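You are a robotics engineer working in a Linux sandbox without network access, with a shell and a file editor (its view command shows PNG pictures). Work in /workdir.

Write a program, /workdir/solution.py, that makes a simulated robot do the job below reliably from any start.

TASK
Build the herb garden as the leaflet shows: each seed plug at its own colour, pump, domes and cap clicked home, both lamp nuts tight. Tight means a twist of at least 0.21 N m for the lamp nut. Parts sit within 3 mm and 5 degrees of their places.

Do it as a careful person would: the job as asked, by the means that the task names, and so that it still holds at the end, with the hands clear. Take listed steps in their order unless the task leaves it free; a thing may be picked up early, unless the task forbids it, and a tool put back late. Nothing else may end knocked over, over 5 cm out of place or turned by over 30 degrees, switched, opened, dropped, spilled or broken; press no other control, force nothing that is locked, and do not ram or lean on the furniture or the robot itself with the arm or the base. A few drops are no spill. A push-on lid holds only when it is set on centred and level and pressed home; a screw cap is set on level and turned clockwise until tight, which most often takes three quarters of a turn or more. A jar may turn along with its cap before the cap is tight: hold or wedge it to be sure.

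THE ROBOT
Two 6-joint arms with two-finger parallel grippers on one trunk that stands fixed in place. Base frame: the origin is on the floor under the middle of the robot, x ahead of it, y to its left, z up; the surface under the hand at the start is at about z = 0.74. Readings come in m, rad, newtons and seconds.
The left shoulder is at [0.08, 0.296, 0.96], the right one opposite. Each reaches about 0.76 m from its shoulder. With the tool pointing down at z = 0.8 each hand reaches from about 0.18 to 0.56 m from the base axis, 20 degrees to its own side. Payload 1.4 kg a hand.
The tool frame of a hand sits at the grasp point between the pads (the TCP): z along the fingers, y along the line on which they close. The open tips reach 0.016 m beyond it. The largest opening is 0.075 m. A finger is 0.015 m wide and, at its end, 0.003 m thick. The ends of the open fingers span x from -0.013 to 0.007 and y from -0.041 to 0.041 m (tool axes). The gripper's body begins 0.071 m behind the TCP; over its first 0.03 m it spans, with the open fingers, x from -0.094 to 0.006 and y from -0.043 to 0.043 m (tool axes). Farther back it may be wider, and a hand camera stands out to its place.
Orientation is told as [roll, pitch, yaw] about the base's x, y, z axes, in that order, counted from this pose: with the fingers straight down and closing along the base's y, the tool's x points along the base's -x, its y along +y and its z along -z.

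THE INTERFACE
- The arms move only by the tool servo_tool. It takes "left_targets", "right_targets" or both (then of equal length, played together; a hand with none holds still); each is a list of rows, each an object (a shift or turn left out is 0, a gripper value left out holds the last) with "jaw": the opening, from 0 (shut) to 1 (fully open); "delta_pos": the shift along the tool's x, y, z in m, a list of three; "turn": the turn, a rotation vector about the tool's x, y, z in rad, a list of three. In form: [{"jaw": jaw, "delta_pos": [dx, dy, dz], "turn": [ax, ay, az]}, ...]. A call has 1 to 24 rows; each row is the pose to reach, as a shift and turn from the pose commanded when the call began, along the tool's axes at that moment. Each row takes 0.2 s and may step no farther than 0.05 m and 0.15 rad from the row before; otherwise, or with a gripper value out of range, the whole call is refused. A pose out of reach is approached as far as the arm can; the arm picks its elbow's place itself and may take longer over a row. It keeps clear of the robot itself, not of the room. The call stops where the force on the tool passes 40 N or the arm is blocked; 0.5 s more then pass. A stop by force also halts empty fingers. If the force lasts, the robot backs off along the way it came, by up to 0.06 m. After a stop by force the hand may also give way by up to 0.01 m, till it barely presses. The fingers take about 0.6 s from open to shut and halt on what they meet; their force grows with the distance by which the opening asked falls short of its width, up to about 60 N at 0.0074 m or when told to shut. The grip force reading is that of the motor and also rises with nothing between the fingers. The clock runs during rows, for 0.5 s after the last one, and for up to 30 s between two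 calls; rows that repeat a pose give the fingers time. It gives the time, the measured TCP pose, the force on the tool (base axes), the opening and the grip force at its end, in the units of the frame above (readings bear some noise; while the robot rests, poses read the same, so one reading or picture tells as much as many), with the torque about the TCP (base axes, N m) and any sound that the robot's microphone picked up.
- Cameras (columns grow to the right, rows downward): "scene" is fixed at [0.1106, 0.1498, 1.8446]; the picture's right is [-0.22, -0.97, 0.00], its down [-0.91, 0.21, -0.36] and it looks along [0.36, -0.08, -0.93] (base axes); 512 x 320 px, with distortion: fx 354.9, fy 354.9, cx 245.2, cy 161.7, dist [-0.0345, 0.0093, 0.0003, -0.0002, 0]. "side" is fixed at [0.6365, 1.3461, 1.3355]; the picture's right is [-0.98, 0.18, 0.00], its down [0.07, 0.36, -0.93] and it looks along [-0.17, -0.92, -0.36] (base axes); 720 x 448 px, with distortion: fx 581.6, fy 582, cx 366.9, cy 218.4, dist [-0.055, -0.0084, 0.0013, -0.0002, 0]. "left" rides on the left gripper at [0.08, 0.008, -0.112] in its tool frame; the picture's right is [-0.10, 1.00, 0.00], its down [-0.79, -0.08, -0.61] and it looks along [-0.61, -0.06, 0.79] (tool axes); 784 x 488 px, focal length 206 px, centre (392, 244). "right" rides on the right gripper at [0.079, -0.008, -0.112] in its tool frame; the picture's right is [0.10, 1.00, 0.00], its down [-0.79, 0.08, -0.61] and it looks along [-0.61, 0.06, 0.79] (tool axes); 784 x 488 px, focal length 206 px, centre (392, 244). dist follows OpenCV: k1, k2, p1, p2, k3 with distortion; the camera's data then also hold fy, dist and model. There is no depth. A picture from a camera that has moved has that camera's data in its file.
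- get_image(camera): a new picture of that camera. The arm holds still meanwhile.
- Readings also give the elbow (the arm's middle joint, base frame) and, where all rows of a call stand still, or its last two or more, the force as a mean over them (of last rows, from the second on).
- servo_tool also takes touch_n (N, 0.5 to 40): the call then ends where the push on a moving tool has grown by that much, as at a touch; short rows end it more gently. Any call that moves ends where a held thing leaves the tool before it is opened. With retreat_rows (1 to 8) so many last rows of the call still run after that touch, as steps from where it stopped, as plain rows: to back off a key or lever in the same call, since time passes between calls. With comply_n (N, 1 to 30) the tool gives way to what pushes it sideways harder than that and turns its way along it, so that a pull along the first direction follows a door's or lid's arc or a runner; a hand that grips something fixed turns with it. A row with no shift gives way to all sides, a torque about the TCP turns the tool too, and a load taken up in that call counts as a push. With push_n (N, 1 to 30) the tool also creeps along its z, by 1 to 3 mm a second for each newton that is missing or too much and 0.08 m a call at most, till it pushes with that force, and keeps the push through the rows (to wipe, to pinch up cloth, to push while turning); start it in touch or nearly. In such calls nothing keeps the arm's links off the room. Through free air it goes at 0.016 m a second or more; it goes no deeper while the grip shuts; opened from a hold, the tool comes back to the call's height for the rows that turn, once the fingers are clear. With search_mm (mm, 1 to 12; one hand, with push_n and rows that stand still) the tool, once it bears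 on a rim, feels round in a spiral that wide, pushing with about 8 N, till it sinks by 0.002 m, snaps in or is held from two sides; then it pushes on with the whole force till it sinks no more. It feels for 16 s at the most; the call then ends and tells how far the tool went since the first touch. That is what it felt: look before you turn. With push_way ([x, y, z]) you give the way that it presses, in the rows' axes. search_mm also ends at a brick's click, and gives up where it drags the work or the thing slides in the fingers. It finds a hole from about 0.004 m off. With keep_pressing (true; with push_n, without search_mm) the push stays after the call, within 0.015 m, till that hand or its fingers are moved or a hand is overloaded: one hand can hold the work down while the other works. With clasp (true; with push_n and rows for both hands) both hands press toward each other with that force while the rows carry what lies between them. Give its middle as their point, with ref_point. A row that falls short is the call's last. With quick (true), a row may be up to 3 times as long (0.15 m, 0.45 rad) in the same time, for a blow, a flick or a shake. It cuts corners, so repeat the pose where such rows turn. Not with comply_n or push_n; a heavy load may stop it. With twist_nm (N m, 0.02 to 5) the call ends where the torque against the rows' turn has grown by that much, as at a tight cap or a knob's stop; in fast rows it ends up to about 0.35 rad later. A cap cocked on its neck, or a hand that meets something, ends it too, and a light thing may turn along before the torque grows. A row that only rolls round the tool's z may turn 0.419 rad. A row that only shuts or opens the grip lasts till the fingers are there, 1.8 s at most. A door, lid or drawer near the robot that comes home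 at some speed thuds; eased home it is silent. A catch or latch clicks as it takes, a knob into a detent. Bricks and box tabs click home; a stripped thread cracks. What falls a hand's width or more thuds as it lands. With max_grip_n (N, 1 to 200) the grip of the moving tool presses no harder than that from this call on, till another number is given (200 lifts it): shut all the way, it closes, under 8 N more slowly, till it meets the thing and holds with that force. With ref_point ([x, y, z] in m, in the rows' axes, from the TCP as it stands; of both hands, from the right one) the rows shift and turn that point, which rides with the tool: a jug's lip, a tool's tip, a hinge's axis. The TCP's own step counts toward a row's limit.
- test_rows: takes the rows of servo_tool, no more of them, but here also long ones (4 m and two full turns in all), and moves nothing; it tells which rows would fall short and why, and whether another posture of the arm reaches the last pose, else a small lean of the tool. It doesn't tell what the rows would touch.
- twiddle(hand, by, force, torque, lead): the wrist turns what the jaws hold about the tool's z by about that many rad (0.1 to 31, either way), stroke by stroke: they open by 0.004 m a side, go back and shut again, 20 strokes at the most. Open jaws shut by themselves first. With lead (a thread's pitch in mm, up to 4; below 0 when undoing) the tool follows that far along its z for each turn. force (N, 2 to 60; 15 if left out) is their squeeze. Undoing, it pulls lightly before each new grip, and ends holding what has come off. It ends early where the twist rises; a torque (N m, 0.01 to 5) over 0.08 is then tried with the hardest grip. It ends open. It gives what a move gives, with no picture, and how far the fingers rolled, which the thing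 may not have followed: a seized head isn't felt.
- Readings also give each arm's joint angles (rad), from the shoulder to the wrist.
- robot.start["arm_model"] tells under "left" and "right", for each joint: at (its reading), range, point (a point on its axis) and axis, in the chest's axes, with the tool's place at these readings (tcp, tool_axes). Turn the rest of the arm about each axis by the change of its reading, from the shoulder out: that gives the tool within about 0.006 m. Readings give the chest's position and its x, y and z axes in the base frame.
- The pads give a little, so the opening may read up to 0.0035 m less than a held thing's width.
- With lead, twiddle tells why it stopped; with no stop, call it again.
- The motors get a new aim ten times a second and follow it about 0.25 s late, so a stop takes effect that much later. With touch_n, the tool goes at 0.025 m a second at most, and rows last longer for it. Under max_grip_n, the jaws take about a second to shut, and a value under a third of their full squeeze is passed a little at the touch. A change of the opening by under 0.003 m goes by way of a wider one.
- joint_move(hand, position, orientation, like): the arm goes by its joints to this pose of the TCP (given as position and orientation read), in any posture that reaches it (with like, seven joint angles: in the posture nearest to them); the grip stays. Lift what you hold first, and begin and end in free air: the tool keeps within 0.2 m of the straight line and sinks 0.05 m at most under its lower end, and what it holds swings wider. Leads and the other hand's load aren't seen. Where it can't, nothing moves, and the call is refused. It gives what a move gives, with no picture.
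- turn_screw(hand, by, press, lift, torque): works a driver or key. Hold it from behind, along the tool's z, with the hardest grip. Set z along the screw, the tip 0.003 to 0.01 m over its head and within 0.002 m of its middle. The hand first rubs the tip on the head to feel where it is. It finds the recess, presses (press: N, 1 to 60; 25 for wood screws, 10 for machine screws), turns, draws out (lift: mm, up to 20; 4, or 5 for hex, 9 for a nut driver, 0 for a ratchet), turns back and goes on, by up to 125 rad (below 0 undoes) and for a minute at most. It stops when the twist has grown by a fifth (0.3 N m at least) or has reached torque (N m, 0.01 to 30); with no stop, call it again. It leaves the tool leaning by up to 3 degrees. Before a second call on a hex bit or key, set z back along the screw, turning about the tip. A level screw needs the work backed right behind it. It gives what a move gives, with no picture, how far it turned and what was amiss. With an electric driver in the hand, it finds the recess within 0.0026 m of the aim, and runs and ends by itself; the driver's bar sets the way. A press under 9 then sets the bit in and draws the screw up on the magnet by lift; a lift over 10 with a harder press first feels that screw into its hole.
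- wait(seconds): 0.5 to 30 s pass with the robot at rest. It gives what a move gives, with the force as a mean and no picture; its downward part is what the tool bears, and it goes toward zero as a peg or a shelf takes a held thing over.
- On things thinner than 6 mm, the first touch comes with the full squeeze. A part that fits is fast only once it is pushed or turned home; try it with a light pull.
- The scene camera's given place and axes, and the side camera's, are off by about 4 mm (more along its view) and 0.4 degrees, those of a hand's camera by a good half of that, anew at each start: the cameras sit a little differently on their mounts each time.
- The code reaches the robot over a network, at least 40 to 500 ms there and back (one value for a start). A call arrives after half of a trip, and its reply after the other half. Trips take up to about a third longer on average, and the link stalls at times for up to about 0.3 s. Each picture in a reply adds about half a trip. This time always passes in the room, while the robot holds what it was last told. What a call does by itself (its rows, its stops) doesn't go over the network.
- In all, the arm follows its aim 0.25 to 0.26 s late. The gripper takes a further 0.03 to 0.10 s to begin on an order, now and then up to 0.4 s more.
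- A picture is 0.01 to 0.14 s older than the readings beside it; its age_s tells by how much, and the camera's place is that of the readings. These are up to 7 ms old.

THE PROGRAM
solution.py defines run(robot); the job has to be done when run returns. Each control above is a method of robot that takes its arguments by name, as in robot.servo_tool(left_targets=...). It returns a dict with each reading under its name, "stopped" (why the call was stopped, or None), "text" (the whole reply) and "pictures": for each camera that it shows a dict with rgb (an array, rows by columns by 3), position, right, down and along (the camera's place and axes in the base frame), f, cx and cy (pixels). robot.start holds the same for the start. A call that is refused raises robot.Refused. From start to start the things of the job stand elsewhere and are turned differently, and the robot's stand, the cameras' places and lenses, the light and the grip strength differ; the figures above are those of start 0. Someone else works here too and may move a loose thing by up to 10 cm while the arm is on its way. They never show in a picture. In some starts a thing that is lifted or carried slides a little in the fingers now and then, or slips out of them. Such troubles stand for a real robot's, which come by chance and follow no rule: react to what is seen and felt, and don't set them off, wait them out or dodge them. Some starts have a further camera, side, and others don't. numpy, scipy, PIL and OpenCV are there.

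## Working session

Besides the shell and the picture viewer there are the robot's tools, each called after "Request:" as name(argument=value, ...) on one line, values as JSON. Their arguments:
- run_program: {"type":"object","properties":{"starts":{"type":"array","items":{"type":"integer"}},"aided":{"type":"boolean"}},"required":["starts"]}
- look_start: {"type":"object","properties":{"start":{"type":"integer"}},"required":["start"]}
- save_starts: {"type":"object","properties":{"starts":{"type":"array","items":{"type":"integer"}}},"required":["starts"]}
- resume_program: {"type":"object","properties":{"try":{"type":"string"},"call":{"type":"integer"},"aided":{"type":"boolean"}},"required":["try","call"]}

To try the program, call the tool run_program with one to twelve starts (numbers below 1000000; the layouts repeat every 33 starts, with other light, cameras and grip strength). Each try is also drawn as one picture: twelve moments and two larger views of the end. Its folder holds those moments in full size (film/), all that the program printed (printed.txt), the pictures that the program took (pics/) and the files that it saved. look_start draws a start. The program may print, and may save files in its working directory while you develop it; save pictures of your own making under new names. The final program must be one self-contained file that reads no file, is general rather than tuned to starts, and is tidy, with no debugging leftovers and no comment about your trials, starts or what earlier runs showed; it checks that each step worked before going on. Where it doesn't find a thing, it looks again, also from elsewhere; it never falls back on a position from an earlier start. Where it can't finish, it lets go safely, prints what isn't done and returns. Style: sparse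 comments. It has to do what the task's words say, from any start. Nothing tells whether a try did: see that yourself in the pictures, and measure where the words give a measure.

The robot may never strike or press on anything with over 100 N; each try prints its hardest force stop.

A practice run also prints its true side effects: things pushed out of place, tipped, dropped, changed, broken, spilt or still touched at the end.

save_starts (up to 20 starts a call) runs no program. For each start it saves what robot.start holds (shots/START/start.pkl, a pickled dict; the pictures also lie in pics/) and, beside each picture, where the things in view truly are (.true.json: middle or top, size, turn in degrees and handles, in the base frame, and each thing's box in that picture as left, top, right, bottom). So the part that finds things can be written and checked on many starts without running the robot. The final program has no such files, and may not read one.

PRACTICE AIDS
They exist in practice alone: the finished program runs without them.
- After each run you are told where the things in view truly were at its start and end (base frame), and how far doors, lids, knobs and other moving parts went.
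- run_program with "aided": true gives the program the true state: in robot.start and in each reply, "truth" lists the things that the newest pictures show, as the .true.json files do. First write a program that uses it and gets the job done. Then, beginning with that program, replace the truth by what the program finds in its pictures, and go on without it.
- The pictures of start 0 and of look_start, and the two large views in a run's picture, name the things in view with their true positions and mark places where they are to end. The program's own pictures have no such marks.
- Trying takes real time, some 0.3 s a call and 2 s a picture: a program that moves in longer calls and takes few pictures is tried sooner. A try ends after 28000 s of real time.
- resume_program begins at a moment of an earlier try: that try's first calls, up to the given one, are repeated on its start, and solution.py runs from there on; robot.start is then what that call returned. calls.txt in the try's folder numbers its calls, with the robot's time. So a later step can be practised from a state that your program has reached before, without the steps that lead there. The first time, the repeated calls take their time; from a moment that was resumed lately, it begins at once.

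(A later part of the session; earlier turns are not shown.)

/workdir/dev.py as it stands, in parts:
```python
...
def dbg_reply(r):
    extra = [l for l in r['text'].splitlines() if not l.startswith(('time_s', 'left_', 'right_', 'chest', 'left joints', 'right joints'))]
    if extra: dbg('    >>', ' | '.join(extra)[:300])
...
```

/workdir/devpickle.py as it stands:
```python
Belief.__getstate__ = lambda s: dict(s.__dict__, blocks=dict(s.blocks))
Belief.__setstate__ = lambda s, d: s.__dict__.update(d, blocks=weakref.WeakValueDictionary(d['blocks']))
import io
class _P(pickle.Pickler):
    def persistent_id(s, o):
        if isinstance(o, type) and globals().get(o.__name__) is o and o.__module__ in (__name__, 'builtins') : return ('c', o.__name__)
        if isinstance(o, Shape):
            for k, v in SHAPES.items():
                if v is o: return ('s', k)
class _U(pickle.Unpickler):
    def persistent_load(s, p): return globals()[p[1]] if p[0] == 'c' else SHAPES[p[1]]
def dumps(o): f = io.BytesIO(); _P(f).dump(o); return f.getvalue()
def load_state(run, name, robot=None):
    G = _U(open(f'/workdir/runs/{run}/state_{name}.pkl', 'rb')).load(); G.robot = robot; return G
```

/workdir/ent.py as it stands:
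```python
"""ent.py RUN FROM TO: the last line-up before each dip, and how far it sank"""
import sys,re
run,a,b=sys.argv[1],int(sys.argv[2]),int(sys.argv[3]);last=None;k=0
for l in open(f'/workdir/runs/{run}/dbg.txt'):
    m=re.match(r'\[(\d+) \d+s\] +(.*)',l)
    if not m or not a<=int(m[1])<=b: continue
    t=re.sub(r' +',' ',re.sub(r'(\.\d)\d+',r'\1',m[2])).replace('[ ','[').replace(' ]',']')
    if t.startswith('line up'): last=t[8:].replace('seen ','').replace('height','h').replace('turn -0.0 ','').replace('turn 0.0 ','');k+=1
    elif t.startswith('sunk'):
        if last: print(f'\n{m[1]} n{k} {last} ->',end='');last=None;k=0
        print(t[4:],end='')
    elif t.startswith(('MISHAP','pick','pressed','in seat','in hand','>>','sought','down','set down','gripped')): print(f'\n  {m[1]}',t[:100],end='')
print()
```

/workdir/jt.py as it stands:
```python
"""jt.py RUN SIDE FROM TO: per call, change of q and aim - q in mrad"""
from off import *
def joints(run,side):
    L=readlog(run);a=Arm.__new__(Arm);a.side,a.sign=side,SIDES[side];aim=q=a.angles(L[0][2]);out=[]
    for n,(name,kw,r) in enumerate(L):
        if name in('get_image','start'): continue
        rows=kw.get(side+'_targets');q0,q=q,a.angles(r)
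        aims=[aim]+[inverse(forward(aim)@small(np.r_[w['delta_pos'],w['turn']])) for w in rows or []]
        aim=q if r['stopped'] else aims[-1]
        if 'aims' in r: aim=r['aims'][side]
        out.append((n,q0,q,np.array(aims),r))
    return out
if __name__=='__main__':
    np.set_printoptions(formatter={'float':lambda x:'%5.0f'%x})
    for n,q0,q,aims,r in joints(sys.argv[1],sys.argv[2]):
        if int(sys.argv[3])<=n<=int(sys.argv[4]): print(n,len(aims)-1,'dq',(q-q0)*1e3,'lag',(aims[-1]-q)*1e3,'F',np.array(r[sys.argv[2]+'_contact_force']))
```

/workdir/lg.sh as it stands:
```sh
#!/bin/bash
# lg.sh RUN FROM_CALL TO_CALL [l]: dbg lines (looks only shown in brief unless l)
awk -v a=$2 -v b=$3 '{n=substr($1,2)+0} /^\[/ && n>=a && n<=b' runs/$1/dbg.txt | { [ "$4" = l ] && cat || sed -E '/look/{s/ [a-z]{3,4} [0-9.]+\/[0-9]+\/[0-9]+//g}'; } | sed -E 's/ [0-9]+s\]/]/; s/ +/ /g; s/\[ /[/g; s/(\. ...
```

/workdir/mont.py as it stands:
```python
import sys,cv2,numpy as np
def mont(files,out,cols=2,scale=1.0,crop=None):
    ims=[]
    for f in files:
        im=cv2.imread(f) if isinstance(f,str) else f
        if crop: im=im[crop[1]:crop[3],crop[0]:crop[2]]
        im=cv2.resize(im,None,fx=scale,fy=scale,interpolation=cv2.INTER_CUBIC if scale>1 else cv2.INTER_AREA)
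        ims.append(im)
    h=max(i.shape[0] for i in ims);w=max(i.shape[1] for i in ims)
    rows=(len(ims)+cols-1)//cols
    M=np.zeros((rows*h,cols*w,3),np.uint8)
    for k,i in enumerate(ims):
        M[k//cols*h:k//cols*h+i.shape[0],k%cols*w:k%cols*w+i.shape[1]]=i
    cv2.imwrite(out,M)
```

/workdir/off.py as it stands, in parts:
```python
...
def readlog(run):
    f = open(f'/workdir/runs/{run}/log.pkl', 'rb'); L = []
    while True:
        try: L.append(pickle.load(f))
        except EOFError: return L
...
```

View /workdir/v/a.png

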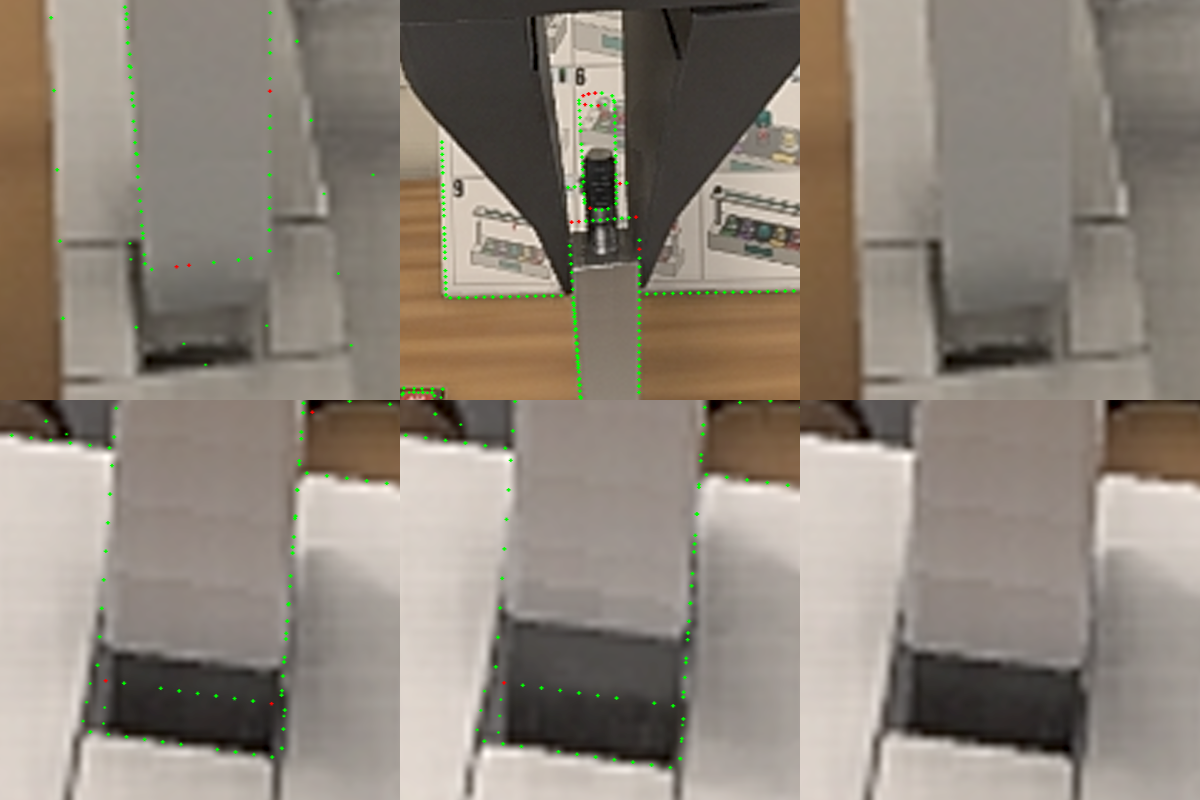

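```bash
cd /workdir && python ent.py 022_start70 95 280 | tr '\n' ';' | sed 's/;  [0-9]* pick/\n&/g; s/;  [0-9]* /; /g'; echo; python ent.py 022_start72 180 360 | tr '\n' ';' | sed 's/;  [0-9]* pick/\n&/g; s/;  [0-9]* /; /g'; echo; python ent.py 022_start71 92 470 | tr '\n' ';' | sed 's/;  [0-9]* pick/\n&/g; s/;  [0-9]* /; /g'
```

```text
; pick deck left lean 20 cost 2.0 [0.4 0.1 0.7]; gripped deck [-3.4e-15]; in hand [-0.6 -0.0 -0.1 0.0 -0.2 0.1];119 n13 [0.4 -0.2] turn 0.1 tilt [0.5 0.2] h 7.5 -> 6.5; pressed 4 [1.1 -0.2 0.6 -0.1 0.3 0.0] ; down [-0.8 -0.5 -0.9]; in seat [-0.1 -0.2 -0.1] [0.0 0.5]; in seat [-0.4 -0.1 -0.1] [-0.0 0.5]
; pick basket left lean 10 cost 0.0 [0.4 0.3 0.7]; gripped basket [-1.3]; in hand [-1.3 0.0 -1.3 -0.1 -0.3 0.0];139 n4 [0.5 -1.4] tilt [-0.2 -0.2] h 4.0 -> 4.9; down [4.5 -4.4 7.1]; sought basket 0.2 0.6 [-3.2 1.0 -6.6 1.0 -5.6 0.6]; in seat [2.6 3.9 -1.0] [-3.9 -5.9]
; pick basket left lean 50 cost 2.7 [0.7 0.2 0.7]; gripped basket [-1.1]; in hand [-0.6 -0.1 -3.4 0.1 -0.9 -0.2];156 n2 [-0.0 -0.8] tilt [0.3 -0.0] h 9.6 -> 5.3; down [-0.2 -0.7 3.0]; in seat [-0.5 -0.6 0.1] [-0.4 -0.3]
; pick thyme right lean 10 cost 0.0 [0.4 -0.3 0.7]; gripped thyme [-1.1]; in hand [-1.3 0.1 1.5 -0.6 0.3 0.2];174 n3 [1.1 1.4] tilt [4.7 -2.1] h 6.3 -> 5.6;180 n4 [-0.6 -0.6] tilt [5.0 -2.3] h 3.2 -> 7.5; down [-1.7 -0.1 2.4]; in seat [-1.5 -0.7 3.9] [2.3 -0.1]
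; pick chive right lean 10 cost 0.0 [0.3 -0.3 0.7]; gripped chive [-1.2]; in hand [-0.9 0.0 0.0 -0.4 0.4 0.2];195 n2 [-1.4 -1.5] tilt [0.5 -0.1] h 5.0 -> 6.6;199 n3 [-1.2 -0.0] tilt [-0.0 -0.3] h 2.7 -> 5.2; down [0.5 0.7 1.0]; in seat [-0.3 -1.6 3.3] [-0.0 0.2]
; pick dome right lean 10 cost 0.1 [0.3 -0.4 0.7]; gripped dome [-0.9]; in hand [0.2 0.0 0.4 -0.0 -0.3 0.0];213 n1 [0.5 1.3] tilt [3.1 -2.3] h 7.0 -> 4.3;227 n11 [-1.1 -0.0] tilt [3.5 -2.6] h 4.7 -> -2.1 -2.5;233 n3 [0.2 0.2] tilt [3.1 -2.6] h 3.0 -> 4.2; >> heard: snap; pressed 16 [1.5 -0.5 1.4 0.0 0.5 -0.1] snap; down [-1.5 -0.1 -1.7]; in seat [-0.5 -1.1 1.4] [3.3 1.6]
; pick dome right lean 10 cost 0.0 [0.5 -0.4 0.7]; gripped dome [-1.5]; in hand [-1.0 0.0 -0.1 -0.2 -0.7 0.0];249 n2 [1.4 1.0] tilt [0.0 -0.3] h 7.8 -> 5.4;255 n4 [-0.7 -0.0] tilt [0.6 -0.6] h 2.9 -> 4.7; >> heard: snap; pressed 16 [1.4 1.1 1.6 0.0 0.0 -0.1] snap; down [-1.3 0.9 -1.9]; in seat [0.3 0.3 0.5] [-0.2 -0.7]
; pick cap left lean 20 cost 1.9 [0.5 0.3 0.7]; gripped cap [-1.3]; in hand [-0.9 -0.0 0.0 0.2 -0.2 -0.1];274 n3 [0.7 0.1] tilt [-0.4 -0.6] h 8.2 -> 5.2; >> heard: snap; pressed 16 [4.2 -3.5 4.1 0.7 0.8 -0.1] snap; down [-4.7 -0.8 -5.3]; in seat [-0.6 -0.5 -1.6] [-0.8 -0.8];
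 2.6;192 n10 [-0.1 0.3] tilt [1.6 0.4] h 2.6 -> 3.5 3.6;196 n1 [0.5 -0.1] tilt [1.9 0.1] h 0.8 -> 4.0 4.1;205 n6 [0.3 -0.1] tilt [1.7 0.3] h 3.9 -> 6.0; pressed 4 [1.8 0.1 -0.0 0.3 0.2 -0.0] ; down [-0.8 1.6 -0.2]; in seat [-1.6 -0.3 0.2] [-0.2 0.2]; in seat [-1.3 -0.4 0.5] [-0.4 0.0]
; pick basket left lean 10 cost 0.0 [0.3 0.3 0.7]; gripped basket [-0.8]; in hand [-0.4 -0.0 -0.1 0.1 0.0 -0.0];221 n2 [0.0 -0.1] tilt [0.9 -0.0] h 8.3 -> 6.4; down [1.0 0.4 0.2]; in seat [0.3 1.5 -1.1] [0.1 -0.0]
; pick basket left lean 30 cost 1.5 [0.3 0.4 0.7]; gripped basket [-0.9]; in hand [0.9 0.0 -0.6 0.2 -0.5 -0.3];238 n3 [0.1 0.3] tilt [0.4 -0.4] h 4.9 -> 9.6; down [0.5 -1.5 1.8]; in seat [0.1 0.8 -0.3] [-0.2 -0.1]
; pick thyme right lean 30 cost 2.4 [0.6 -0.2 0.7]; gripped thyme [-0.8]; in hand [0.3 -0.0 -3.0 0.2 0.3 -0.2];256 n2 [-0.0 -0.6] tilt [0.5 -0.1] h 9.0 -> 8.1;260 n2 [1.1 0.4] tilt [0.2 0.1] h 10.6 -> 5.1; down [-0.8 0.0 1.3]; in seat [-0.9 -1.8 1.1] [0.2 -0.2]
; pick chive right lean 10 cost 0.1 [0.3 -0.3 0.7]; gripped chive [-0.6]; in hand [0.6 0.0 -0.2 -0.1 0.8 0.0];277 n2 [0.5 -0.2] tilt [0.2 -0.3] h 6.4 -> 7.1;284 n5 [0.1 0.7] tilt [0.3 -0.7] h 9.6 -> 5.5; down [-0.9 -0.2 0.3]; in seat [-0.4 -1.6 2.0] [0.1 -0.9]
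; pick dome right lean 20 cost 0.7 [0.5 -0.3 0.7]; gripped dome [-1.7]; in hand [-1.2 0.0 1.0 0.1 -0.8 -0.1];301 n2 [0.3 0.7] tilt [0.2 -0.1] h 4.3 -> 5.3;307 n3 [0.0 -0.3] tilt [0.4 0.3] h 5.7 -> 6.9; >> heard: snap; pressed 16 [3.3 1.5 0.4 0.0 0.8 -0.4] snap; down [-3.5 -1.0 -1.6]; >> stops so far: 1, the hardest at 40 N | stopped in row 2 (right hand): the force on the tool passe; >> stops so far: 1, the hardest at 40 N; in seat [-0.6 0.0 0.2] [1.1 0.3]
; pick dome right lean 10 cost 0.1 [0.4 -0.3 0.7]; >> stops so far: 1, the hardest at 40 N; >> stops so far: 1, the hardest at 40 N; >> stops so far: 1, the hardest at 40 N; >> stops so far: 1, the hardest at 40 N; >> stops so far: 1, the hardest at 40 N; >> stops so far: 1, the hardest at 40 N; gripped dome [-1.2]; >> stops so far: 1, the hardest at 40 N; in hand [-0.6 0.0 0.1 0.0 -0.3 -0.0]; >> stops so far: 1, the hardest at 40 N; >> stops so far: 1, the hardest at 40 N; >> stops so far: 1, the hardest at 40 N; >> stops so far: 1, the hardest at 40 N;325 n2 [1.2 2.2] tilt [-0.4 -0.3] h 5.5 -> 7.8; >> stops so far: 1, the hardest at 40 N; >> stops so far: 1, the hardest at 40 N; >> stops so far: 1, the hardest at 40 N; >> stops so far: 1, the hardest at 40 N; >> stops so far: 1, the hardest at 40 N;332 n5 [-0.6 0.2] tilt [-0.2 0.1] h 2.2 -> 8.4; >> heard: snap | stops so far: 1, the hardest at 40 N; pressed 16 [2.6 -1.4 0.8 0.3 0.7 -0.1] snap; down [-1.8 -2.6 -1.3]; >> stops so far: 1, the hardest at 40 N; >> stops so far: 1, the hardest at 40 N; in seat [0.6 -5.0 2.1] [-0.7 3.1]
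; pick cap left lean 10 cost 1.3 [0.4 0.3 0.7]; >> stops so far: 1, the hardest at 40 N; >> stops so far: 1, the hardest at 40 N; >> stops so far: 1, the hardest at 40 N; >> stops so far: 1, the hardest at 40 N; >> stops so far: 1, the hardest at 40 N; gripped cap [-1.1]; >> stops so far: 1, the hardest at 40 N; in hand [-0.5 0.0 2.7 0.0 0.6 0.0]; >> stops so far: 1, the hardest at 40 N; >> stops so far: 1, the hardest at 40 N; >> stops so far: 1, the hardest at 40 N; >> stops so far: 1, the hardest at 40 N; >> stops so far: 1, the hardest at 40 N; >> stops so far: 1, the hardest at 40 N;353 n5 [-0.5 0.6] tilt [-0.1 -0.9] h 9.4 -> 12.3; >> heard: snap | stops so far: 1, the hardest at 40 N; pressed 16 [3.3 2.4 2.4 0.4 1.1 -0.1] snap; down [-0.6 3.9 -2.9]; >> stops so far: 1, the hardest at 40 N; >> stops so far: 1, the hardest at 40 N; in seat [-0.7 -0.3 -1.7] [-0.7 -0.0];

; pick deck left lean 10 cost 0.9 [0.4 0.2 0.7]; gripped deck [0.4]; in hand [0.4 0.3 0.9 -0.2 -0.1 0.2];109 n4 [0.3 -0.3] tilt [-0.4 -0.6] h 8.4 -> 6.7; pressed 4 [0.4 -0.1 0.6 -0.1 0.2 0.0] ; down [-0.3 -0.2 -0.7]; in seat [-0.5 -0.3 0.0] [0.1 -0.1]; in seat [-0.5 -0.4 0.0] [0.1 -0.1]
; pick basket left lean 20 cost 0.7 [0.2 0.3 0.7]; gripped basket [-0.6]; in hand [0.3 -0.0 -0.7 0.1 -0.4 -0.1];126 n2 [-0.3 0.4] tilt [0.7 0.4] h 7.3 -> 8.2; down [0.5 0.6 2.3]; in seat [-0.3 0.2 -0.3] [0.2 -0.0]
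; pick basket left lean 10 cost 0.1 [0.3 0.4 0.7]; gripped basket [-0.4]; in hand [0.0 0.0 -0.1 0.0 -0.0 -0.0];142 n3 [0.5 -0.2] tilt [0.4 0.3] h 8.3 -> 6.5; down [1.3 -2.1 0.5]; in seat [-1.8 -0.5 -2.0] [0.9 0.9]
; pick thyme right lean 10 cost 0.0 [0.5 -0.2 0.7]; gripped thyme [-0.6]; in hand [1.1 -0.1 0.1 0.7 1.4 -0.1];158 n2 [0.1 1.4] tilt [-0.3 -0.4] h 7.6 -> 7.2;162 n3 [-0.9 -0.9] tilt [-0.6 0.9] h 2.6 -> 7.6; down [-0.6 -0.4 -0.3]; in seat [0.0 -1.0 0.7] [0.4 -0.1]
; pick chive right lean 30 cost 1.5 [0.3 -0.2 0.7]; gripped chive [-1.5]; in hand [-1.2 0.0 0.7 0.0 0.8 -0.1];176 n1 [1.1 1.7] tilt [0.0 -0.3] h 8.9 -> 5.2;182 n3 [-1.1 0.0] tilt [0.3 -0.0] h 5.7 -> 8.7; down [1.1 0.4 1.7]; in seat [0.3 -0.5 0.3] [-0.0 0.5]
; pick dome right lean 10 cost 0.0 [0.3 -0.3 0.7]; gripped dome [-1.6]; in hand [-0.0 0.0 0.2 -0.1 -1.1 0.0];199 n2 [1.1 2.1] tilt [-0.2 0.3] h 8.6 -> 8.8;207 n6 [0.0 0.7] tilt [0.0 -0.4] h 5.2 -> 3.4; >> heard: snap; pressed 16 [2.3 1.3 2.4 -0.1 0.3 -0.1] snap; down [-2.4 -0.0 -2.8]; >> stops so far: 1, the hardest at 40 N | stopped in row 2 (right hand): the force on the tool passe; >> stops so far: 1, the hardest at 40 N; in seat [-1.2 0.8 -1.2] [1.4 -0.7]
; pick dome right lean 10 cost 0.0 [0.3 -0.3 0.7]; >> stops so far: 1, the hardest at 40 N; >> stops so far: 1, the hardest at 40 N; >> stops so far: 1, the hardest at 40 N; >> stops so far: 1, the hardest at 40 N; >> stops so far: 1, the hardest at 40 N; gripped dome [-1.6]; >> stops so far: 1, the hardest at 40 N; in hand [-0.8 0.0 2.4 0.2 -1.2 -0.0]; set down dome [0.2 -0.0 0.7]; >> stops so far: 1, the hardest at 40 N; >> stops so far: 1, the hardest at 40 N; >> stops so far: 1, the hardest at 40 N; >> stops so far: 1, the hardest at 40 N
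; pick dome left lean 10 cost 0.1 [0.2 -0.0 0.7]; >> stops so far: 1, the hardest at 40 N; >> stops so far: 1, the hardest at 40 N; >> stops so far: 1, the hardest at 40 N; >> stops so far: 1, the hardest at 40 N; >> stops so far: 1, the hardest at 40 N; >> stops so far: 1, the hardest at 40 N; >> stops so far: 1, the hardest at 40 N; >> stops so far: 1, the hardest at 40 N; >> stops so far: 1, the hardest at 40 N; >> stops so far: 1, the hardest at 40 N; >> stops so far: 1, the hardest at 40 N; gripped dome [-1.8]; >> stops so far: 1, the hardest at 40 N; in hand [4.8 -0.0 -1.0 0.3 -0.0 -0.0]; >> stops so far: 1, the hardest at 40 N; >> stops so far: 1, the hardest at 40 N; >> stops so far: 1, the hardest at 40 N; >> stops so far: 1, the hardest at 40 N;244 n2 [-0.6 0.7] tilt [-0.2 -0.6] h 2.1 -> 8.1; >> stops so far: 1, the hardest at 40 N; >> stops so far: 1, the hardest at 40 N; >> stops so far: 1, the hardest at 40 N; >> stops so far: 1, the hardest at 40 N; >> stops so far: 1, the hardest at 40 N; >> stops so far: 1, the hardest at 40 N; >> stops so far: 1, the hardest at 40 N; >> stops so far: 1, the hardest at 40 N; >> stops so far: 1, the hardest at 40 N; >> stops so far: 1, the hardest at 40 N; >> stops so far: 1, the hardest at 40 N; >> stops so far: 1, the hardest at 40 N;259 n12 [0.0 0.7] tilt [-1.1 -1.0] h 1.1 -> 2.5; >> stops so far: 1, the hardest at 40 N 2.3; >> stops so far: 1, the hardest at 40 N; >> stops so far: 1, the hardest at 40 N; >> stops so far: 1, the hardest at 40 N; >> stops so far: 1, the hardest at 40 N; >> stops so far: 1, the hardest at 40 N; >> stops so far: 1, the hardest at 40 N; >> stops so far: 1, the hardest at 40 N; >> stops so far: 1, the hardest at 40 N; sought dome 0.0 0.7 [-1.8 -2.0 -1.5 -0.4 1.2 -10.5]; >> stops so far: 1, the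 hardest at 40 N; >> stops so far: 1, the hardest at 40 N; >> stops so far: 1, the hardest at 40 N;275 n13 [-0.1 0.7] tilt [-3.4 -4.1] h 0.4 -> 4.2; >> stops so far: 1, the hardest at 40 N; pressed 16 [4.7 -1.2 2.9 -0.0 0.6 0.9] ; >> stops so far: 1, the hardest at 40 N; pressed 24 [6.7 -2.5 4.8 -0.0 1.0 0.9] ; >> stops so far: 1, the hardest at 40 N; pressed 32 [8.7 -0.5 9.5 0.0 1.9 0.5] ; down [-7.8 4.3 -10.7]; >> stops so far: 2, the hardest at 40 N | stopped in row 2 (left hand): the force on the tool passed; >> stops so far: 2, the hardest at 40 N; sought dome 0.5 0.6 [-3.0 -6.4 -1.9 -8.1 3.5 -4.1]; in seat [-5.7 -2.0 -12.1] [1.1 -0.1]
; pick cap right lean 10 cost 1.5 [0.2 0.0 0.7]; >> stops so far: 2, the hardest at 40 N; >> stops so far: 2, the hardest at 40 N; >> stops so far: 2, the hardest at 40 N; >> stops so far: 2, the hardest at 40 N; >> stops so far: 2, the hardest at 40 N; >> stops so far: 2, the hardest at 40 N; >> stops so far: 2, the hardest at 40 N; >> stops so far: 2, the hardest at 40 N; >> stops so far: 2, the hardest at 40 N; >> stops so far: 2, the hardest at 40 N; >> stops so far: 2, the hardest at 40 N; >> stops so far: 2, the hardest at 40 N; >> stops so far: 2, the hardest at 40 N; >> stops so far: 2, the hardest at 40 N; gripped cap [-1.5]; >> stops so far: 2, the hardest at 40 N; in hand [6.7 -0.0 2.9 0.0 0.7 0.0]; >> stops so far: 2, the hardest at 40 N; >> stops so far: 2, the hardest at 40 N; >> stops so far: 2, the hardest at 40 N; >> stops so far: 2, the hardest at 40 N; >> stops so far: 2, the hardest at 40 N; >> stops so far: 2, the hardest at 40 N; >> stops so far: 2, the hardest at 40 N; >> stops so far: 2, the hardest at 40 N; >> stops so far: 2, the hardest at 40 N; >> stops so far: 2, the hardest at 40 N; >> stops so far: 2, the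 hardest at 40 N; >> stops so far: 2, the hardest at 40 N; >> stops so far: 2, the hardest at 40 N; >> stops so far: 2, the hardest at 40 N; >> stops so far: 2, the hardest at 40 N; >> stops so far: 2, the hardest at 40 N; >> stops so far: 2, the hardest at 40 N; >> stops so far: 2, the hardest at 40 N; >> stops so far: 2, the hardest at 40 N; >> stops so far: 2, the hardest at 40 N; >> stops so far: 2, the hardest at 40 N; >> stops so far: 2, the hardest at 40 N; >> stops so far: 2, the hardest at 40 N; >> stops so far: 2, the hardest at 40 N; >> stops so far: 2, the hardest at 40 N; >> stops so far: 2, the hardest at 40 N; >> stops so far: 2, the hardest at 40 N; >> stops so far: 2, the hardest at 40 N; >> stops so far: 2, the hardest at 40 N; >> stops so far: 2, the hardest at 40 N; >> stops so far: 2, the hardest at 40 N; >> stops so far: 2, the hardest at 40 N; MISHAP in hand a part cannot be lined up with its place; >> stops so far: 2, the hardest at 40 N; >> stops so far: 2, the hardest at 40 N; >> stops so far: 2, the hardest at 40 N; >> stops so far: 2, the hardest at 40 N; >> stops so far: 2, the hardest at 40 N; >> stops so far: 2, the hardest at 40 N; >> stops so far: 2, the hardest at 40 N; >> stops so far: 2, the hardest at 40 N; >> stops so far: 2, the hardest at 40 N; >> stops so far: 2, the hardest at 40 N; >> stops so far: 2, the hardest at 40 N; >> stops so far: 2, the hardest at 40 N; >> stops so far: 2, the hardest at 40 N; >> stops so far: 2, the hardest at 40 N; >> stops so far: 2, the hardest at 40 N; >> stops so far: 2, the hardest at 40 N; >> stops so far: 2, the hardest at 40 N; >> stops so far: 2, the hardest at 40 N; >> stops so far: 2, the hardest at 40 N; >> stops so far: 2, the hardest at 40 N; >> stops so far: 2, the hardest at 40 N; >> stops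 so far: 2, the hardest at 40 N; >> stops so far: 2, the hardest at 40 N; >> stops so far: 2, the hardest at 40 N; >> stops so far: 2, the hardest at 40 N; >> stops so far: 2, the hardest at 40 N; >> stops so far: 2, the hardest at 40 N; >> stops so far: 2, the hardest at 40 N; >> stops so far: 2, the hardest at 40 N; >> stops so far: 2, the hardest at 40 N; >> stops so far: 2, the hardest at 40 N; >> stops so far: 2, the hardest at 40 N; >> stops so far: 2, the hardest at 40 N; >> stops so far: 2, the hardest at 40 N; MISHAP in hand a part cannot be lined up with its place; >> stops so far: 2, the hardest at 40 N; >> stops so far: 2, the hardest at 40 N; >> stops so far: 2, the hardest at 40 N; >> stops so far: 2, the hardest at 40 N; >> stops so far: 2, the hardest at 40 N; >> stops so far: 2, the hardest at 40 N; >> stops so far: 2, the hardest at 40 N; >> stops so far: 2, the hardest at 40 N; >> stops so far: 2, the hardest at 40 N; >> stops so far: 2, the hardest at 40 N; >> stops so far: 2, the hardest at 40 N; >> stops so far: 2, the hardest at 40 N; >> stops so far: 2, the hardest at 40 N; >> stops so far: 2, the hardest at 40 N; >> stops so far: 2, the hardest at 40 N; >> stops so far: 2, the hardest at 40 N; >> stops so far: 2, the hardest at 40 N; >> stops so far: 2, the hardest at 40 N; >> stops so far: 2, the hardest at 40 N; >> stops so far: 2, the hardest at 40 N; >> stops so far: 2, the hardest at 40 N; >> stops so far: 2, the hardest at 40 N; >> stops so far: 2, the hardest at 40 N; >> stops so far: 2, the hardest at 40 N; >> stops so far: 2, the hardest at 40 N; >> stops so far: 2, the hardest at 40 N; >> stops so far: 2, the hardest at 40 N; >> stops so far: 2, the hardest at 40 N; >> stops so far: 2, the hardest at 40 N; >> stops so far: 2, the hardest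 at 40 N; >> stops so far: 2, the hardest at 40 N; >> stops so far: 2, the hardest at 40 N; >> stops so far: 2, the hardest at 40 N; >> stops so far: 2, the hardest at 40 N; MISHAP in hand a part cannot be lined up with its place; >> stops so far: 2, the hardest at 40 N; MISHAP cap a part cannot be lined up with its place; >> stops so far: 2, the hardest at 40 N; set down cap [0.2 0.0 0.7]; >> stops so far: 2, the hardest at 40 N; >> stops so far: 2, the hardest at 40 N; >> stops so far: 2, the hardest at 40 N; >> stops so far: 2, the hardest at 40 N; >> stops so far: 2, the hardest at 40 N; >> stops so far: 2, the hardest at 40 N; >> stops so far: 2, the hardest at 40 N; >> stops so far: 2, the hardest at 40 N; >> stops so far: 2, the hardest at 40 N; >> stops so far: 2, the hardest at 40 N
; pick cap right lean 10 cost 1.7 [0.2 0.0 0.7]; >> stops so far: 2, the hardest at 40 N; >> stops so far: 2, the hardest at 40 N; >> stops so far: 2, the hardest at 40 N; >> stops so far: 2, the hardest at 40 N; >> stops so far: 2, the hardest at 40 N; >> stops so far: 2, the hardest at 40 N; >> stops so far: 2, the hardest at 40 N; >> stops so far: 2, the hardest at 40 N; >> stops so far: 2, the hardest at 40 N; gripped cap [-1.0]; >> stops so far: 2, the hardest at 40 N; in hand [4.9 0.0 3.3 -0.0 -0.3 -0.0]; >> stops so far: 2, the hardest at 40 N; >> stops so far: 2, the hardest at 40 N; >> stops so far: 2, the hardest at 40 N; >> stops so far: 2, the hardest at 40 N; >> stops so far: 2, the hardest at 40 N; >> stops so far: 2, the hardest at 40 N; >> stops so far: 2, the hardest at 40 N; >> stops so far: 2, the hardest at 40 N; >> stops so far: 2, the hardest at 40 N; >> stops so far: 2, the hardest at 40 N; >> stops so far: 2, the hardest at 40 N; >> stops so far: 2, the hardest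 at 40 N; >> stops so far: 2, the hardest at 40 N; >> stops so far: 2, the hardest at 40 N; >> stops so far: 2, the hardest at 40 N; >> stops so far: 2, the hardest at 40 N; >> stops so far: 2, the hardest at 40 N; >> stops so far: 2, the hardest at 40 N; >> stops so far: 2, the hardest at 40 N; >> stops so far: 2, the hardest at 40 N; >> stops so far: 2, the hardest at 40 N; >> stops so far: 2, the hardest at 40 N; >> stops so far: 2, the hardest at 40 N; >> stops so far: 2, the hardest at 40 N; >> stops so far: 2, the hardest at 40 N; >> stops so far: 2, the hardest at 40 N; >> stops so far: 2, the hardest at 40 N; >> stops so far: 2, the hardest at 40 N; >> stops so far: 2, the hardest at 40 N; >> stops so far: 2, the hardest at 40 N; >> stops so far: 2, the hardest at 40 N;466 n120 [0.1 1.8] tilt [3.4 12.3] h 4.3 -> 6.0; >> heard: snap | stops so far: 2, the hardest at 40 N; pressed 16 [1.8 3.6 5.2 -0.5 -0.2 -0.5] snap; down [-3.1 2.2 -5.5]; >> stops so far: 2, the hardest at 40 N; >> stops so far: 2, the hardest at 40 N; sought deck 0.0 0.6 [1.3 -1.5 0.2 -0.0 -0.4 0.2]; in seat [-0.4 -0.8 -3.5] [-0.3 0.3];
```

```bash
cd /workdir && sed -i "s/'right joints'))\]/'right joints', 'stops so far'))]/" dev.py && for f in runs/022*/dbg.txt; do sed -i -E '/>> stops so far: [0-9]+, the hardest at [0-9]+ N$/d; s/stops so far: [0-9]+, the hardest at [0-9]+ N//' $f; done
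./lg.sh 022_start72 306 311 | cut -c1-250; python jt.py 022_start72 right 306 311; python jt.py 022_start71 right 207 211;  python jt.py 022_start70 right 233 237; python - <<'EOF'
import sys;sys.path[:0]=['/workdir']
from off import *
for run,ns in (('022_start72',(308,309,310)),('022_start71',(208,209,210))):
    L=readlog(run)
    for n in ns: r=L[n][2];print(n,r['time_s'],r['right_width'],r['right_gripper_force'],r['stopped'],r['right_position'])
EOF
python see.py 022_start71 243:dome:70 258:dome:70 262:dome:70 274:dome:70 281:dome:70 211:dome:70
```

```text
[306] look r BASKET 0.97/16/0 DOME 0.77/73/0
[306] line up seen [0.02 -0.31] turn -0.00 tilt [0.43 0.36] height 5.7
[307] sunk 6.9
[308] >> heard: snap
[308] pressed 16 [3.38 1.59 0.41 0.03 0.80 -0.43] snap
[308] down [-3.59 -1.05 -1.60]
[309] >> | stopped in row 2 (right hand): the force on the tool passed its limit at 40 N (the readings are from after the stop); the commanded pose is now the measured on
[311] look r BASKET 0.71/6/0 DOME 0.79/90/4
[311] in seat [-0.69 0.05 0.28] [1.16 0.33]
[311] SAVED thyme dome
[311] pick dome right lean 10 cost 0.1 [0.43 -0.35 0.74 ]
307 4 dq [    0    26    -0    -0     1    -0] lag [   -1    23     0     0     0    -0] F [   -2     0     3]
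308 6 dq [    3   -14    45   -38    -3     2] lag [   -3   118    73    59    -1    -2] F [   -1    -1    20]
309 3 dq [   -1    19    14    -4     2    -2] lag [    2   -20   -15     4    -2     2] F [   -0    -0     3]
310 4 dq [   -4   -15   -84   122     0     2] lag [    1   -38    -8    -0     1     2] F [   -0     1    -3]
207 4 dq [   -0    21     2    -2     2     0] lag [   -0    31    -2     2    -1     0] F [   -1    -0     3]
208 7 dq [    0     0    40   -49     7    -0] lag [   -2    99    55    14    -5     1] F [    0     1    19]
209 3 dq [    1    21    18    -1    -3     0] lag [    0   -22   -18     1     4    -0] F [   -0     0     4]
210 4 dq [   -1   -34   -65   106     0     2] lag [   -1   -29   -17    17     1     1] F [    1     0    -3]
233 4 dq [   -0    16     2    -4    -1     0] lag [    0    29    -2     5     2    -0] F [   -3    -2     1]
234 7 dq [   -2    -2    35   -38     7    -4] lag [    1   109    65    11    -5    -3] F [    2     1    20]
235 3 dq [   -3    10    10    -3     3    -1] lag [    3   -12   -11     3    -1     1] F [   -2    -2    -2]
236 4 dq [   -0   -15   -89   115    -0     1] lag [   -3   -30   -13    11     2     2] F [    0     0    -3]
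308 447.4 0.038 40.4 None [0.4239, 0.0498, 0.8379]
309 448.2 0.052 0.1 stopped in row 2 (right hand): the force on the tool passed its limit at 40 N (the readings are from after the stop); the commanded pose is now the measured one [0.4194, 0.0461, 0.8247]
310 449.6 0.052 0.0 None [0.4183, 0.0424, 0.8524]
208 417.7 0.0381 50.4 None [0.415, -0.0417, 0.8398]
209 419.0 0.0518 0.1 stopped in row 2 (right hand): the force on the tool passed its limit at 40 N (the readings are from after the stop); the commanded pose is now the measured one [0.4088, -0.0466, 0.8273]
210 420.9 0.052 0.1 None [0.4077, -0.0477, 0.8559]
```

View /workdir/v/a.png

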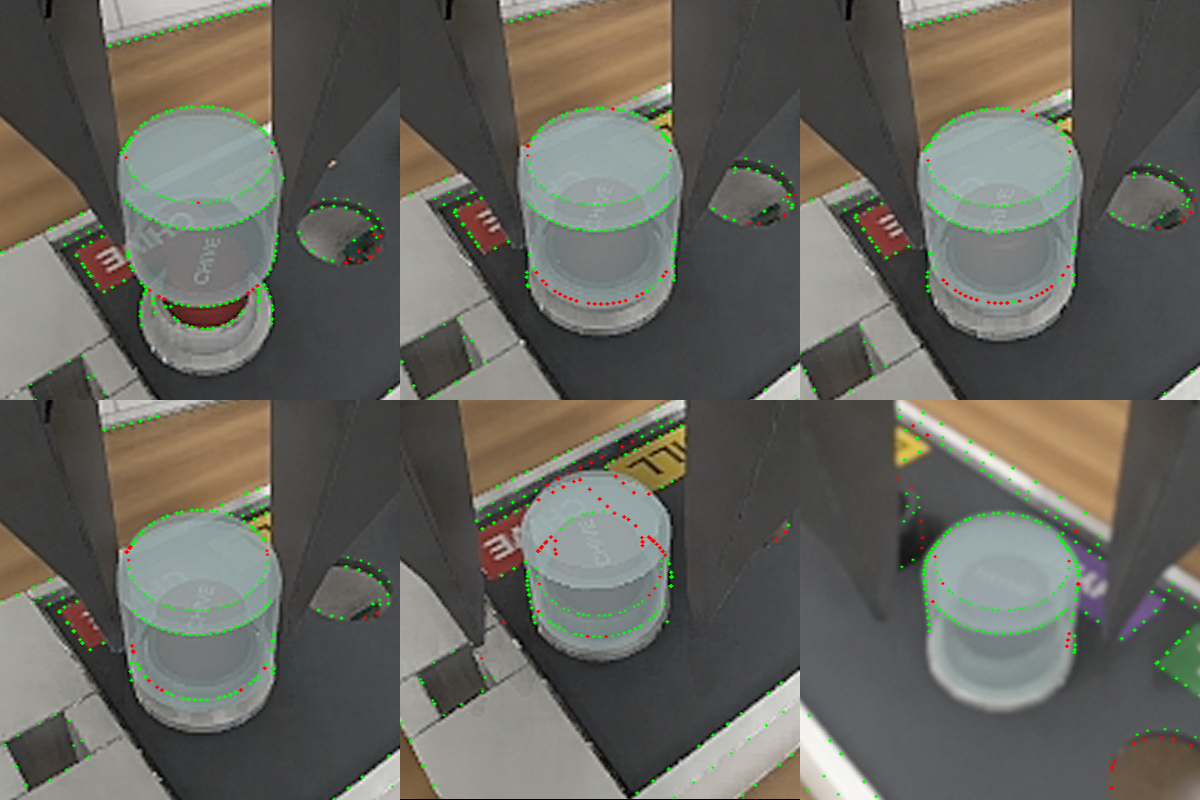

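```bash
cd /workdir && ./lg.sh 022_start71 222 240 | tr '\n' ';'; echo; echo; ./lg.sh 022_start71 282 312 | tr '\n' ';' | sed 's/turn -*0.00 //g; s/line up/LU/g'; echo; python jt.py 022_start71 right 303 310;  python see.py 022_start71 284:cap:60 294:cap:60 300:cap:60
```

```text
[222] approach [4.44 1.49 -1.62];[225] look r DOME 0.83/109/0;[225] pick dome left lean 10 cost 0.1 [0.28 -0.07 0.75];[229] look l DOME 0.94/101/1;[230] approach [3.37 -1.77 3.13];[231] approach [4.18 -1.85 2.57];[232] approach [6.10 -2.28 3.41];[233] approach [7.11 -2.39 1.66];[234] approach [-1.00 -1.62 5.87];[235] approach [4.47 -2.73 -2.19];[237] gripped dome [-1.89];[239] look l DOME 0.90/72/0;[239] in hand [4.86 -0.04 -1.09 0.39 -0.09 -0.09];

[285] look r CAP 0.91/57/0;[286] approach [3.41 4.41 2.11];[287] approach [3.61 2.74 7.52];[288] approach [5.92 4.24 -0.68];[289] approach [1.85 2.33 3.06];[290] approach [3.07 1.31 -1.01];[291] approach [3.83 3.00 3. ];[292] approach [6.75 8.19 3.09];[293] approach [7.17 8.90 1.81];[294] approach [5.48 5.02 -0.52];[296] gripped cap [-1.50];[298] look r CAP 0.77/45/0;[298] in hand [6.75 -0.06 2.92 0.09 0.72 0.01];[300] look r DECK 0.83/195/21 CAP 0.75/48/2;[301] approach [2.15 1.38 0.59];[302] look r DECK 0.85/187/10 CAP 0.71/52/0;[302] LU seen [3.75 2.16 ] tilt [-0.94 -0.44] height 6.2;[303] LU [1.59 0.05] tilt [-0.67 0.01] height 2.3;[304] LU [2.3 -0.34] tilt [-0.62 -0.13] height 0.5;[305] LU [2.91 0.23] tilt [-0.61 0.00] height 0.1;[306] LU [3.74 0.81] tilt [-0.46 -0. ] height -0.1;[307] LU [4.04 1.28] tilt [-0.44 0.41] height 0.9;[308] LU [6.24 3.37] tilt [-0.38 0.13] height 1.4;[309] LU [6.96 4.02] tilt [-0.44 0.38] height 0.8;[310] LU [8.79 5.47] tilt [-0.30 0.31] height 1.0;[311] LU [10.17 7.61] tilt [-0.52 0.23] height 0.5;[312] LU [11.88 7.42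] tilt [-0.41 0.38] height 0.8;
303 5 dq [   -2    -0    14   -25    -1     0] lag [    3    -5    14   -12   -14     7] F [    4     2     1]
304 5 dq [    1     0     7    -5    -2     2] lag [    1    -5    20   -20   -15     5] F [    2     2     0]
305 4 dq [   -0    -8    14   -10     2    -0] lag [    2   -35    14    -5     5     8] F [    7     6    -0]
306 4 dq [    1    -6    12    -7    -2    -0] lag [    1   -36    16    -6     9     8] F [    5     5    -1]
307 4 dq [   -1   -10    14   -11     2     0] lag [    3   -33    13    -2     5     8] F [    6     6    -1]
308 4 dq [    0    -9    14    -1    -2     2] lag [    1   -31    13   -12     9     6] F [    7     7    -1]
309 4 dq [   -0    -9    18   -13     2     0] lag [    2   -30     8    -0     5     8] F [    5     5    -2]
310 4 dq [    0   -10    17    -7    -2    -0] lag [    1   -30     9    -5     9     8] F [    6     4    -1]
```

View /workdir/v/a.png

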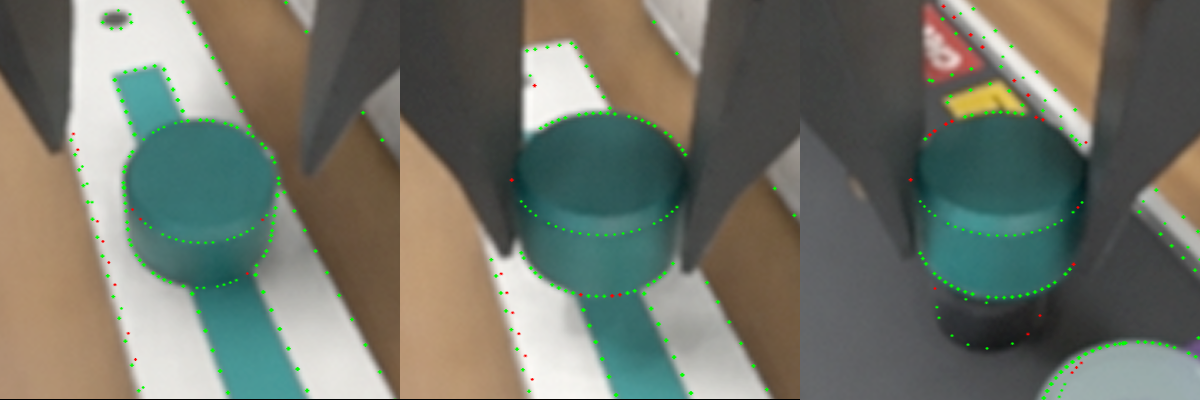

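```bash
cd /workdir && cat jt.py; python - <<'EOF'
import sys;sys.path[:0]=['/workdir']
from off import *
L=readlog('022_start71')
print(L[209][2]['text'][-900:]); print([k for k in L[209][2]])
G=load_state('022_start71','chive dome')
for a in G.arms: print(a.model.backlash.value, a.drag.ravel(), (a.command-a.q)*1000)
EOF
python jt.py 022_start71 right 211 220; python jt.py 022_start71 right 295 297
```

```text
"""jt.py RUN SIDE FROM TO: per call, change of q and aim - q in mrad"""
from off import *
def joints(run,side):
    L=readlog(run);a=Arm.__new__(Arm);a.side,a.sign=side,SIDES[side];aim=q=a.angles(L[0][2]);out=[]
    for n,(name,kw,r) in enumerate(L):
        if name in('get_image','start'): continue
        rows=kw.get(side+'_targets');q0,q=q,a.angles(r)
        aims=[aim]+[inverse(forward(aim)@small(np.r_[w['delta_pos'],w['turn']])) for w in rows or []]
        aim=q if r['stopped'] else aims[-1]
        if 'aims' in r: aim=r['aims'][side]
        out.append((n,q0,q,np.array(aims),r))
    return out
if __name__=='__main__':
    np.set_printoptions(formatter={'float':lambda x:'%5.0f'%x})
    for n,q0,q,aims,r in joints(sys.argv[1],sys.argv[2]):
        if int(sys.argv[3])<=n<=int(sys.argv[4]): print(n,len(aims)-1,'dq',(q-q0)*1e3,'lag',(aims[-1]-q)*1e3,'F',np.array(r[sys.argv[2]+'_contact_force']))
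[-0.4, -0.2, -0.2]
left_wrist_torque: [-0.02, 0.02, -0.01]
left_width: 0.0459
left_gripper_force: 0.2
left_joint angles: [-0.457, -0.012, 0.0, 1.349, 1.454, 1.576, 0.003]
left_elbow: [0.0738, 0.3073, 1.2268]
right_position: [0.4088, -0.0466, 0.8273]
right_orientation: [-0.033, -0.201, 0.693]
right_contact_force: [-0.3, 0.1, 3.6]
right_wrist_torque: [-0.13, -0.05, 0.0]
right_width: 0.0518
right_gripper_force: 0.1
right_joint angles: [0.642, 0.702, 0.0, 1.477, 0.763, 1.593, -0.049]
right_elbow: [0.2124, -0.1867, 1.1647]
right joints allow a turn about the tool's z of: [2.094, -2.094]
chest position: [-0.0001, -0.0001, 0.9601]
chest axes: [[1.0, 0.0, 0.0001], [0.0, 1.0, 0.0], [-0.0001, 0.0, 1.0]]
stops so far: 1, the hardest at 40 N
stopped in row 2 (right hand): the force on the tool passed its limit at 40 N (the readings are from after the stop); the commanded pose is now the measured one
['stopped', 'text', 'time_s', 'left_position', 'left_orientation', 'left_contact_force', 'left_wrist_torque', 'left_width', 'left_gripper_force', 'left_joint angles', 'left_elbow', 'right_position', 'right_orientation', 'right_contact_force', 'right_wrist_torque', 'right_width', 'right_gripper_force', 'right_joint angles', 'right_elbow', "right joints allow a turn about the tool's z of", 'chest position', 'chest axes', 'stops so far', 'stopped in row 2 (right hand)', 'pictures']
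[ 0.0027  0.001   0.0001 -0.0007  0.0016  0.0001] [0.0085 0.008  0.0065 0.0165 0.0133 0.013  0.0085 0.008  0.0065 0.0004 0.0123 0.013 ] [  3.6243 -42.3819 -21.0381  13.4657  -0.4789  -2.7168]
[0.0027 0.0012 0.0005 0.0001 0.0018 0.0012] [0.0085 0.008  0.0065 0.0075 0.0159 0.013  0.0085 0.008  0.0065 0.0067 0.0128 0.013 ] [ -2.401  -17.3334   5.7864   3.6868   2.7118 -12.4024]
212 18 dq [ -812  -466   955  -516    19   169] lag [   -1     2    11    -3     1     3] F [   -0    -0     3]
214 4 dq [    2   109    45  -149    -0     2] lag [   -2     4    11   -10     1    11] F [   -2     0     2]
215 5 dq [   -2   -13    14    -7     0     5] lag [   -0    13    -4     3    -0    -4] F [   -0     0     3]
216 5 dq [   -2    -1    -0   -15     0     2] lag [    2     2    -2   -11     1    -3] F [    0     1     1]
217 2 dq [   -2     0     2    -2     0    -0] lag [    1    -0    -2     2    -0     1] F [    4     1     1]
218 4 dq [    2  -104   -33   146    -0     0] lag [   -3   -13   -16     7     0     0] F [   -0     1    -3]
220 18 dq [ 1006   180  -299    96   -19  -143] lag [   -8     9    10    -8     2    13] F [   -1     1     2]
295 5 dq [    2    -0    17   -31   -10     0] lag [    2    -5     8   -18   -11     4] F [    2     2     0]
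296 2 dq [    0    -2     5    -7     1    -0] lag [    5    -4    22    -7     9     6] F [    5     5     2]
297 4 dq [   -2   -56    -8    77     0    -0] lag [    3   -28   -12    13     9     8] F [    0     1    -3]
```

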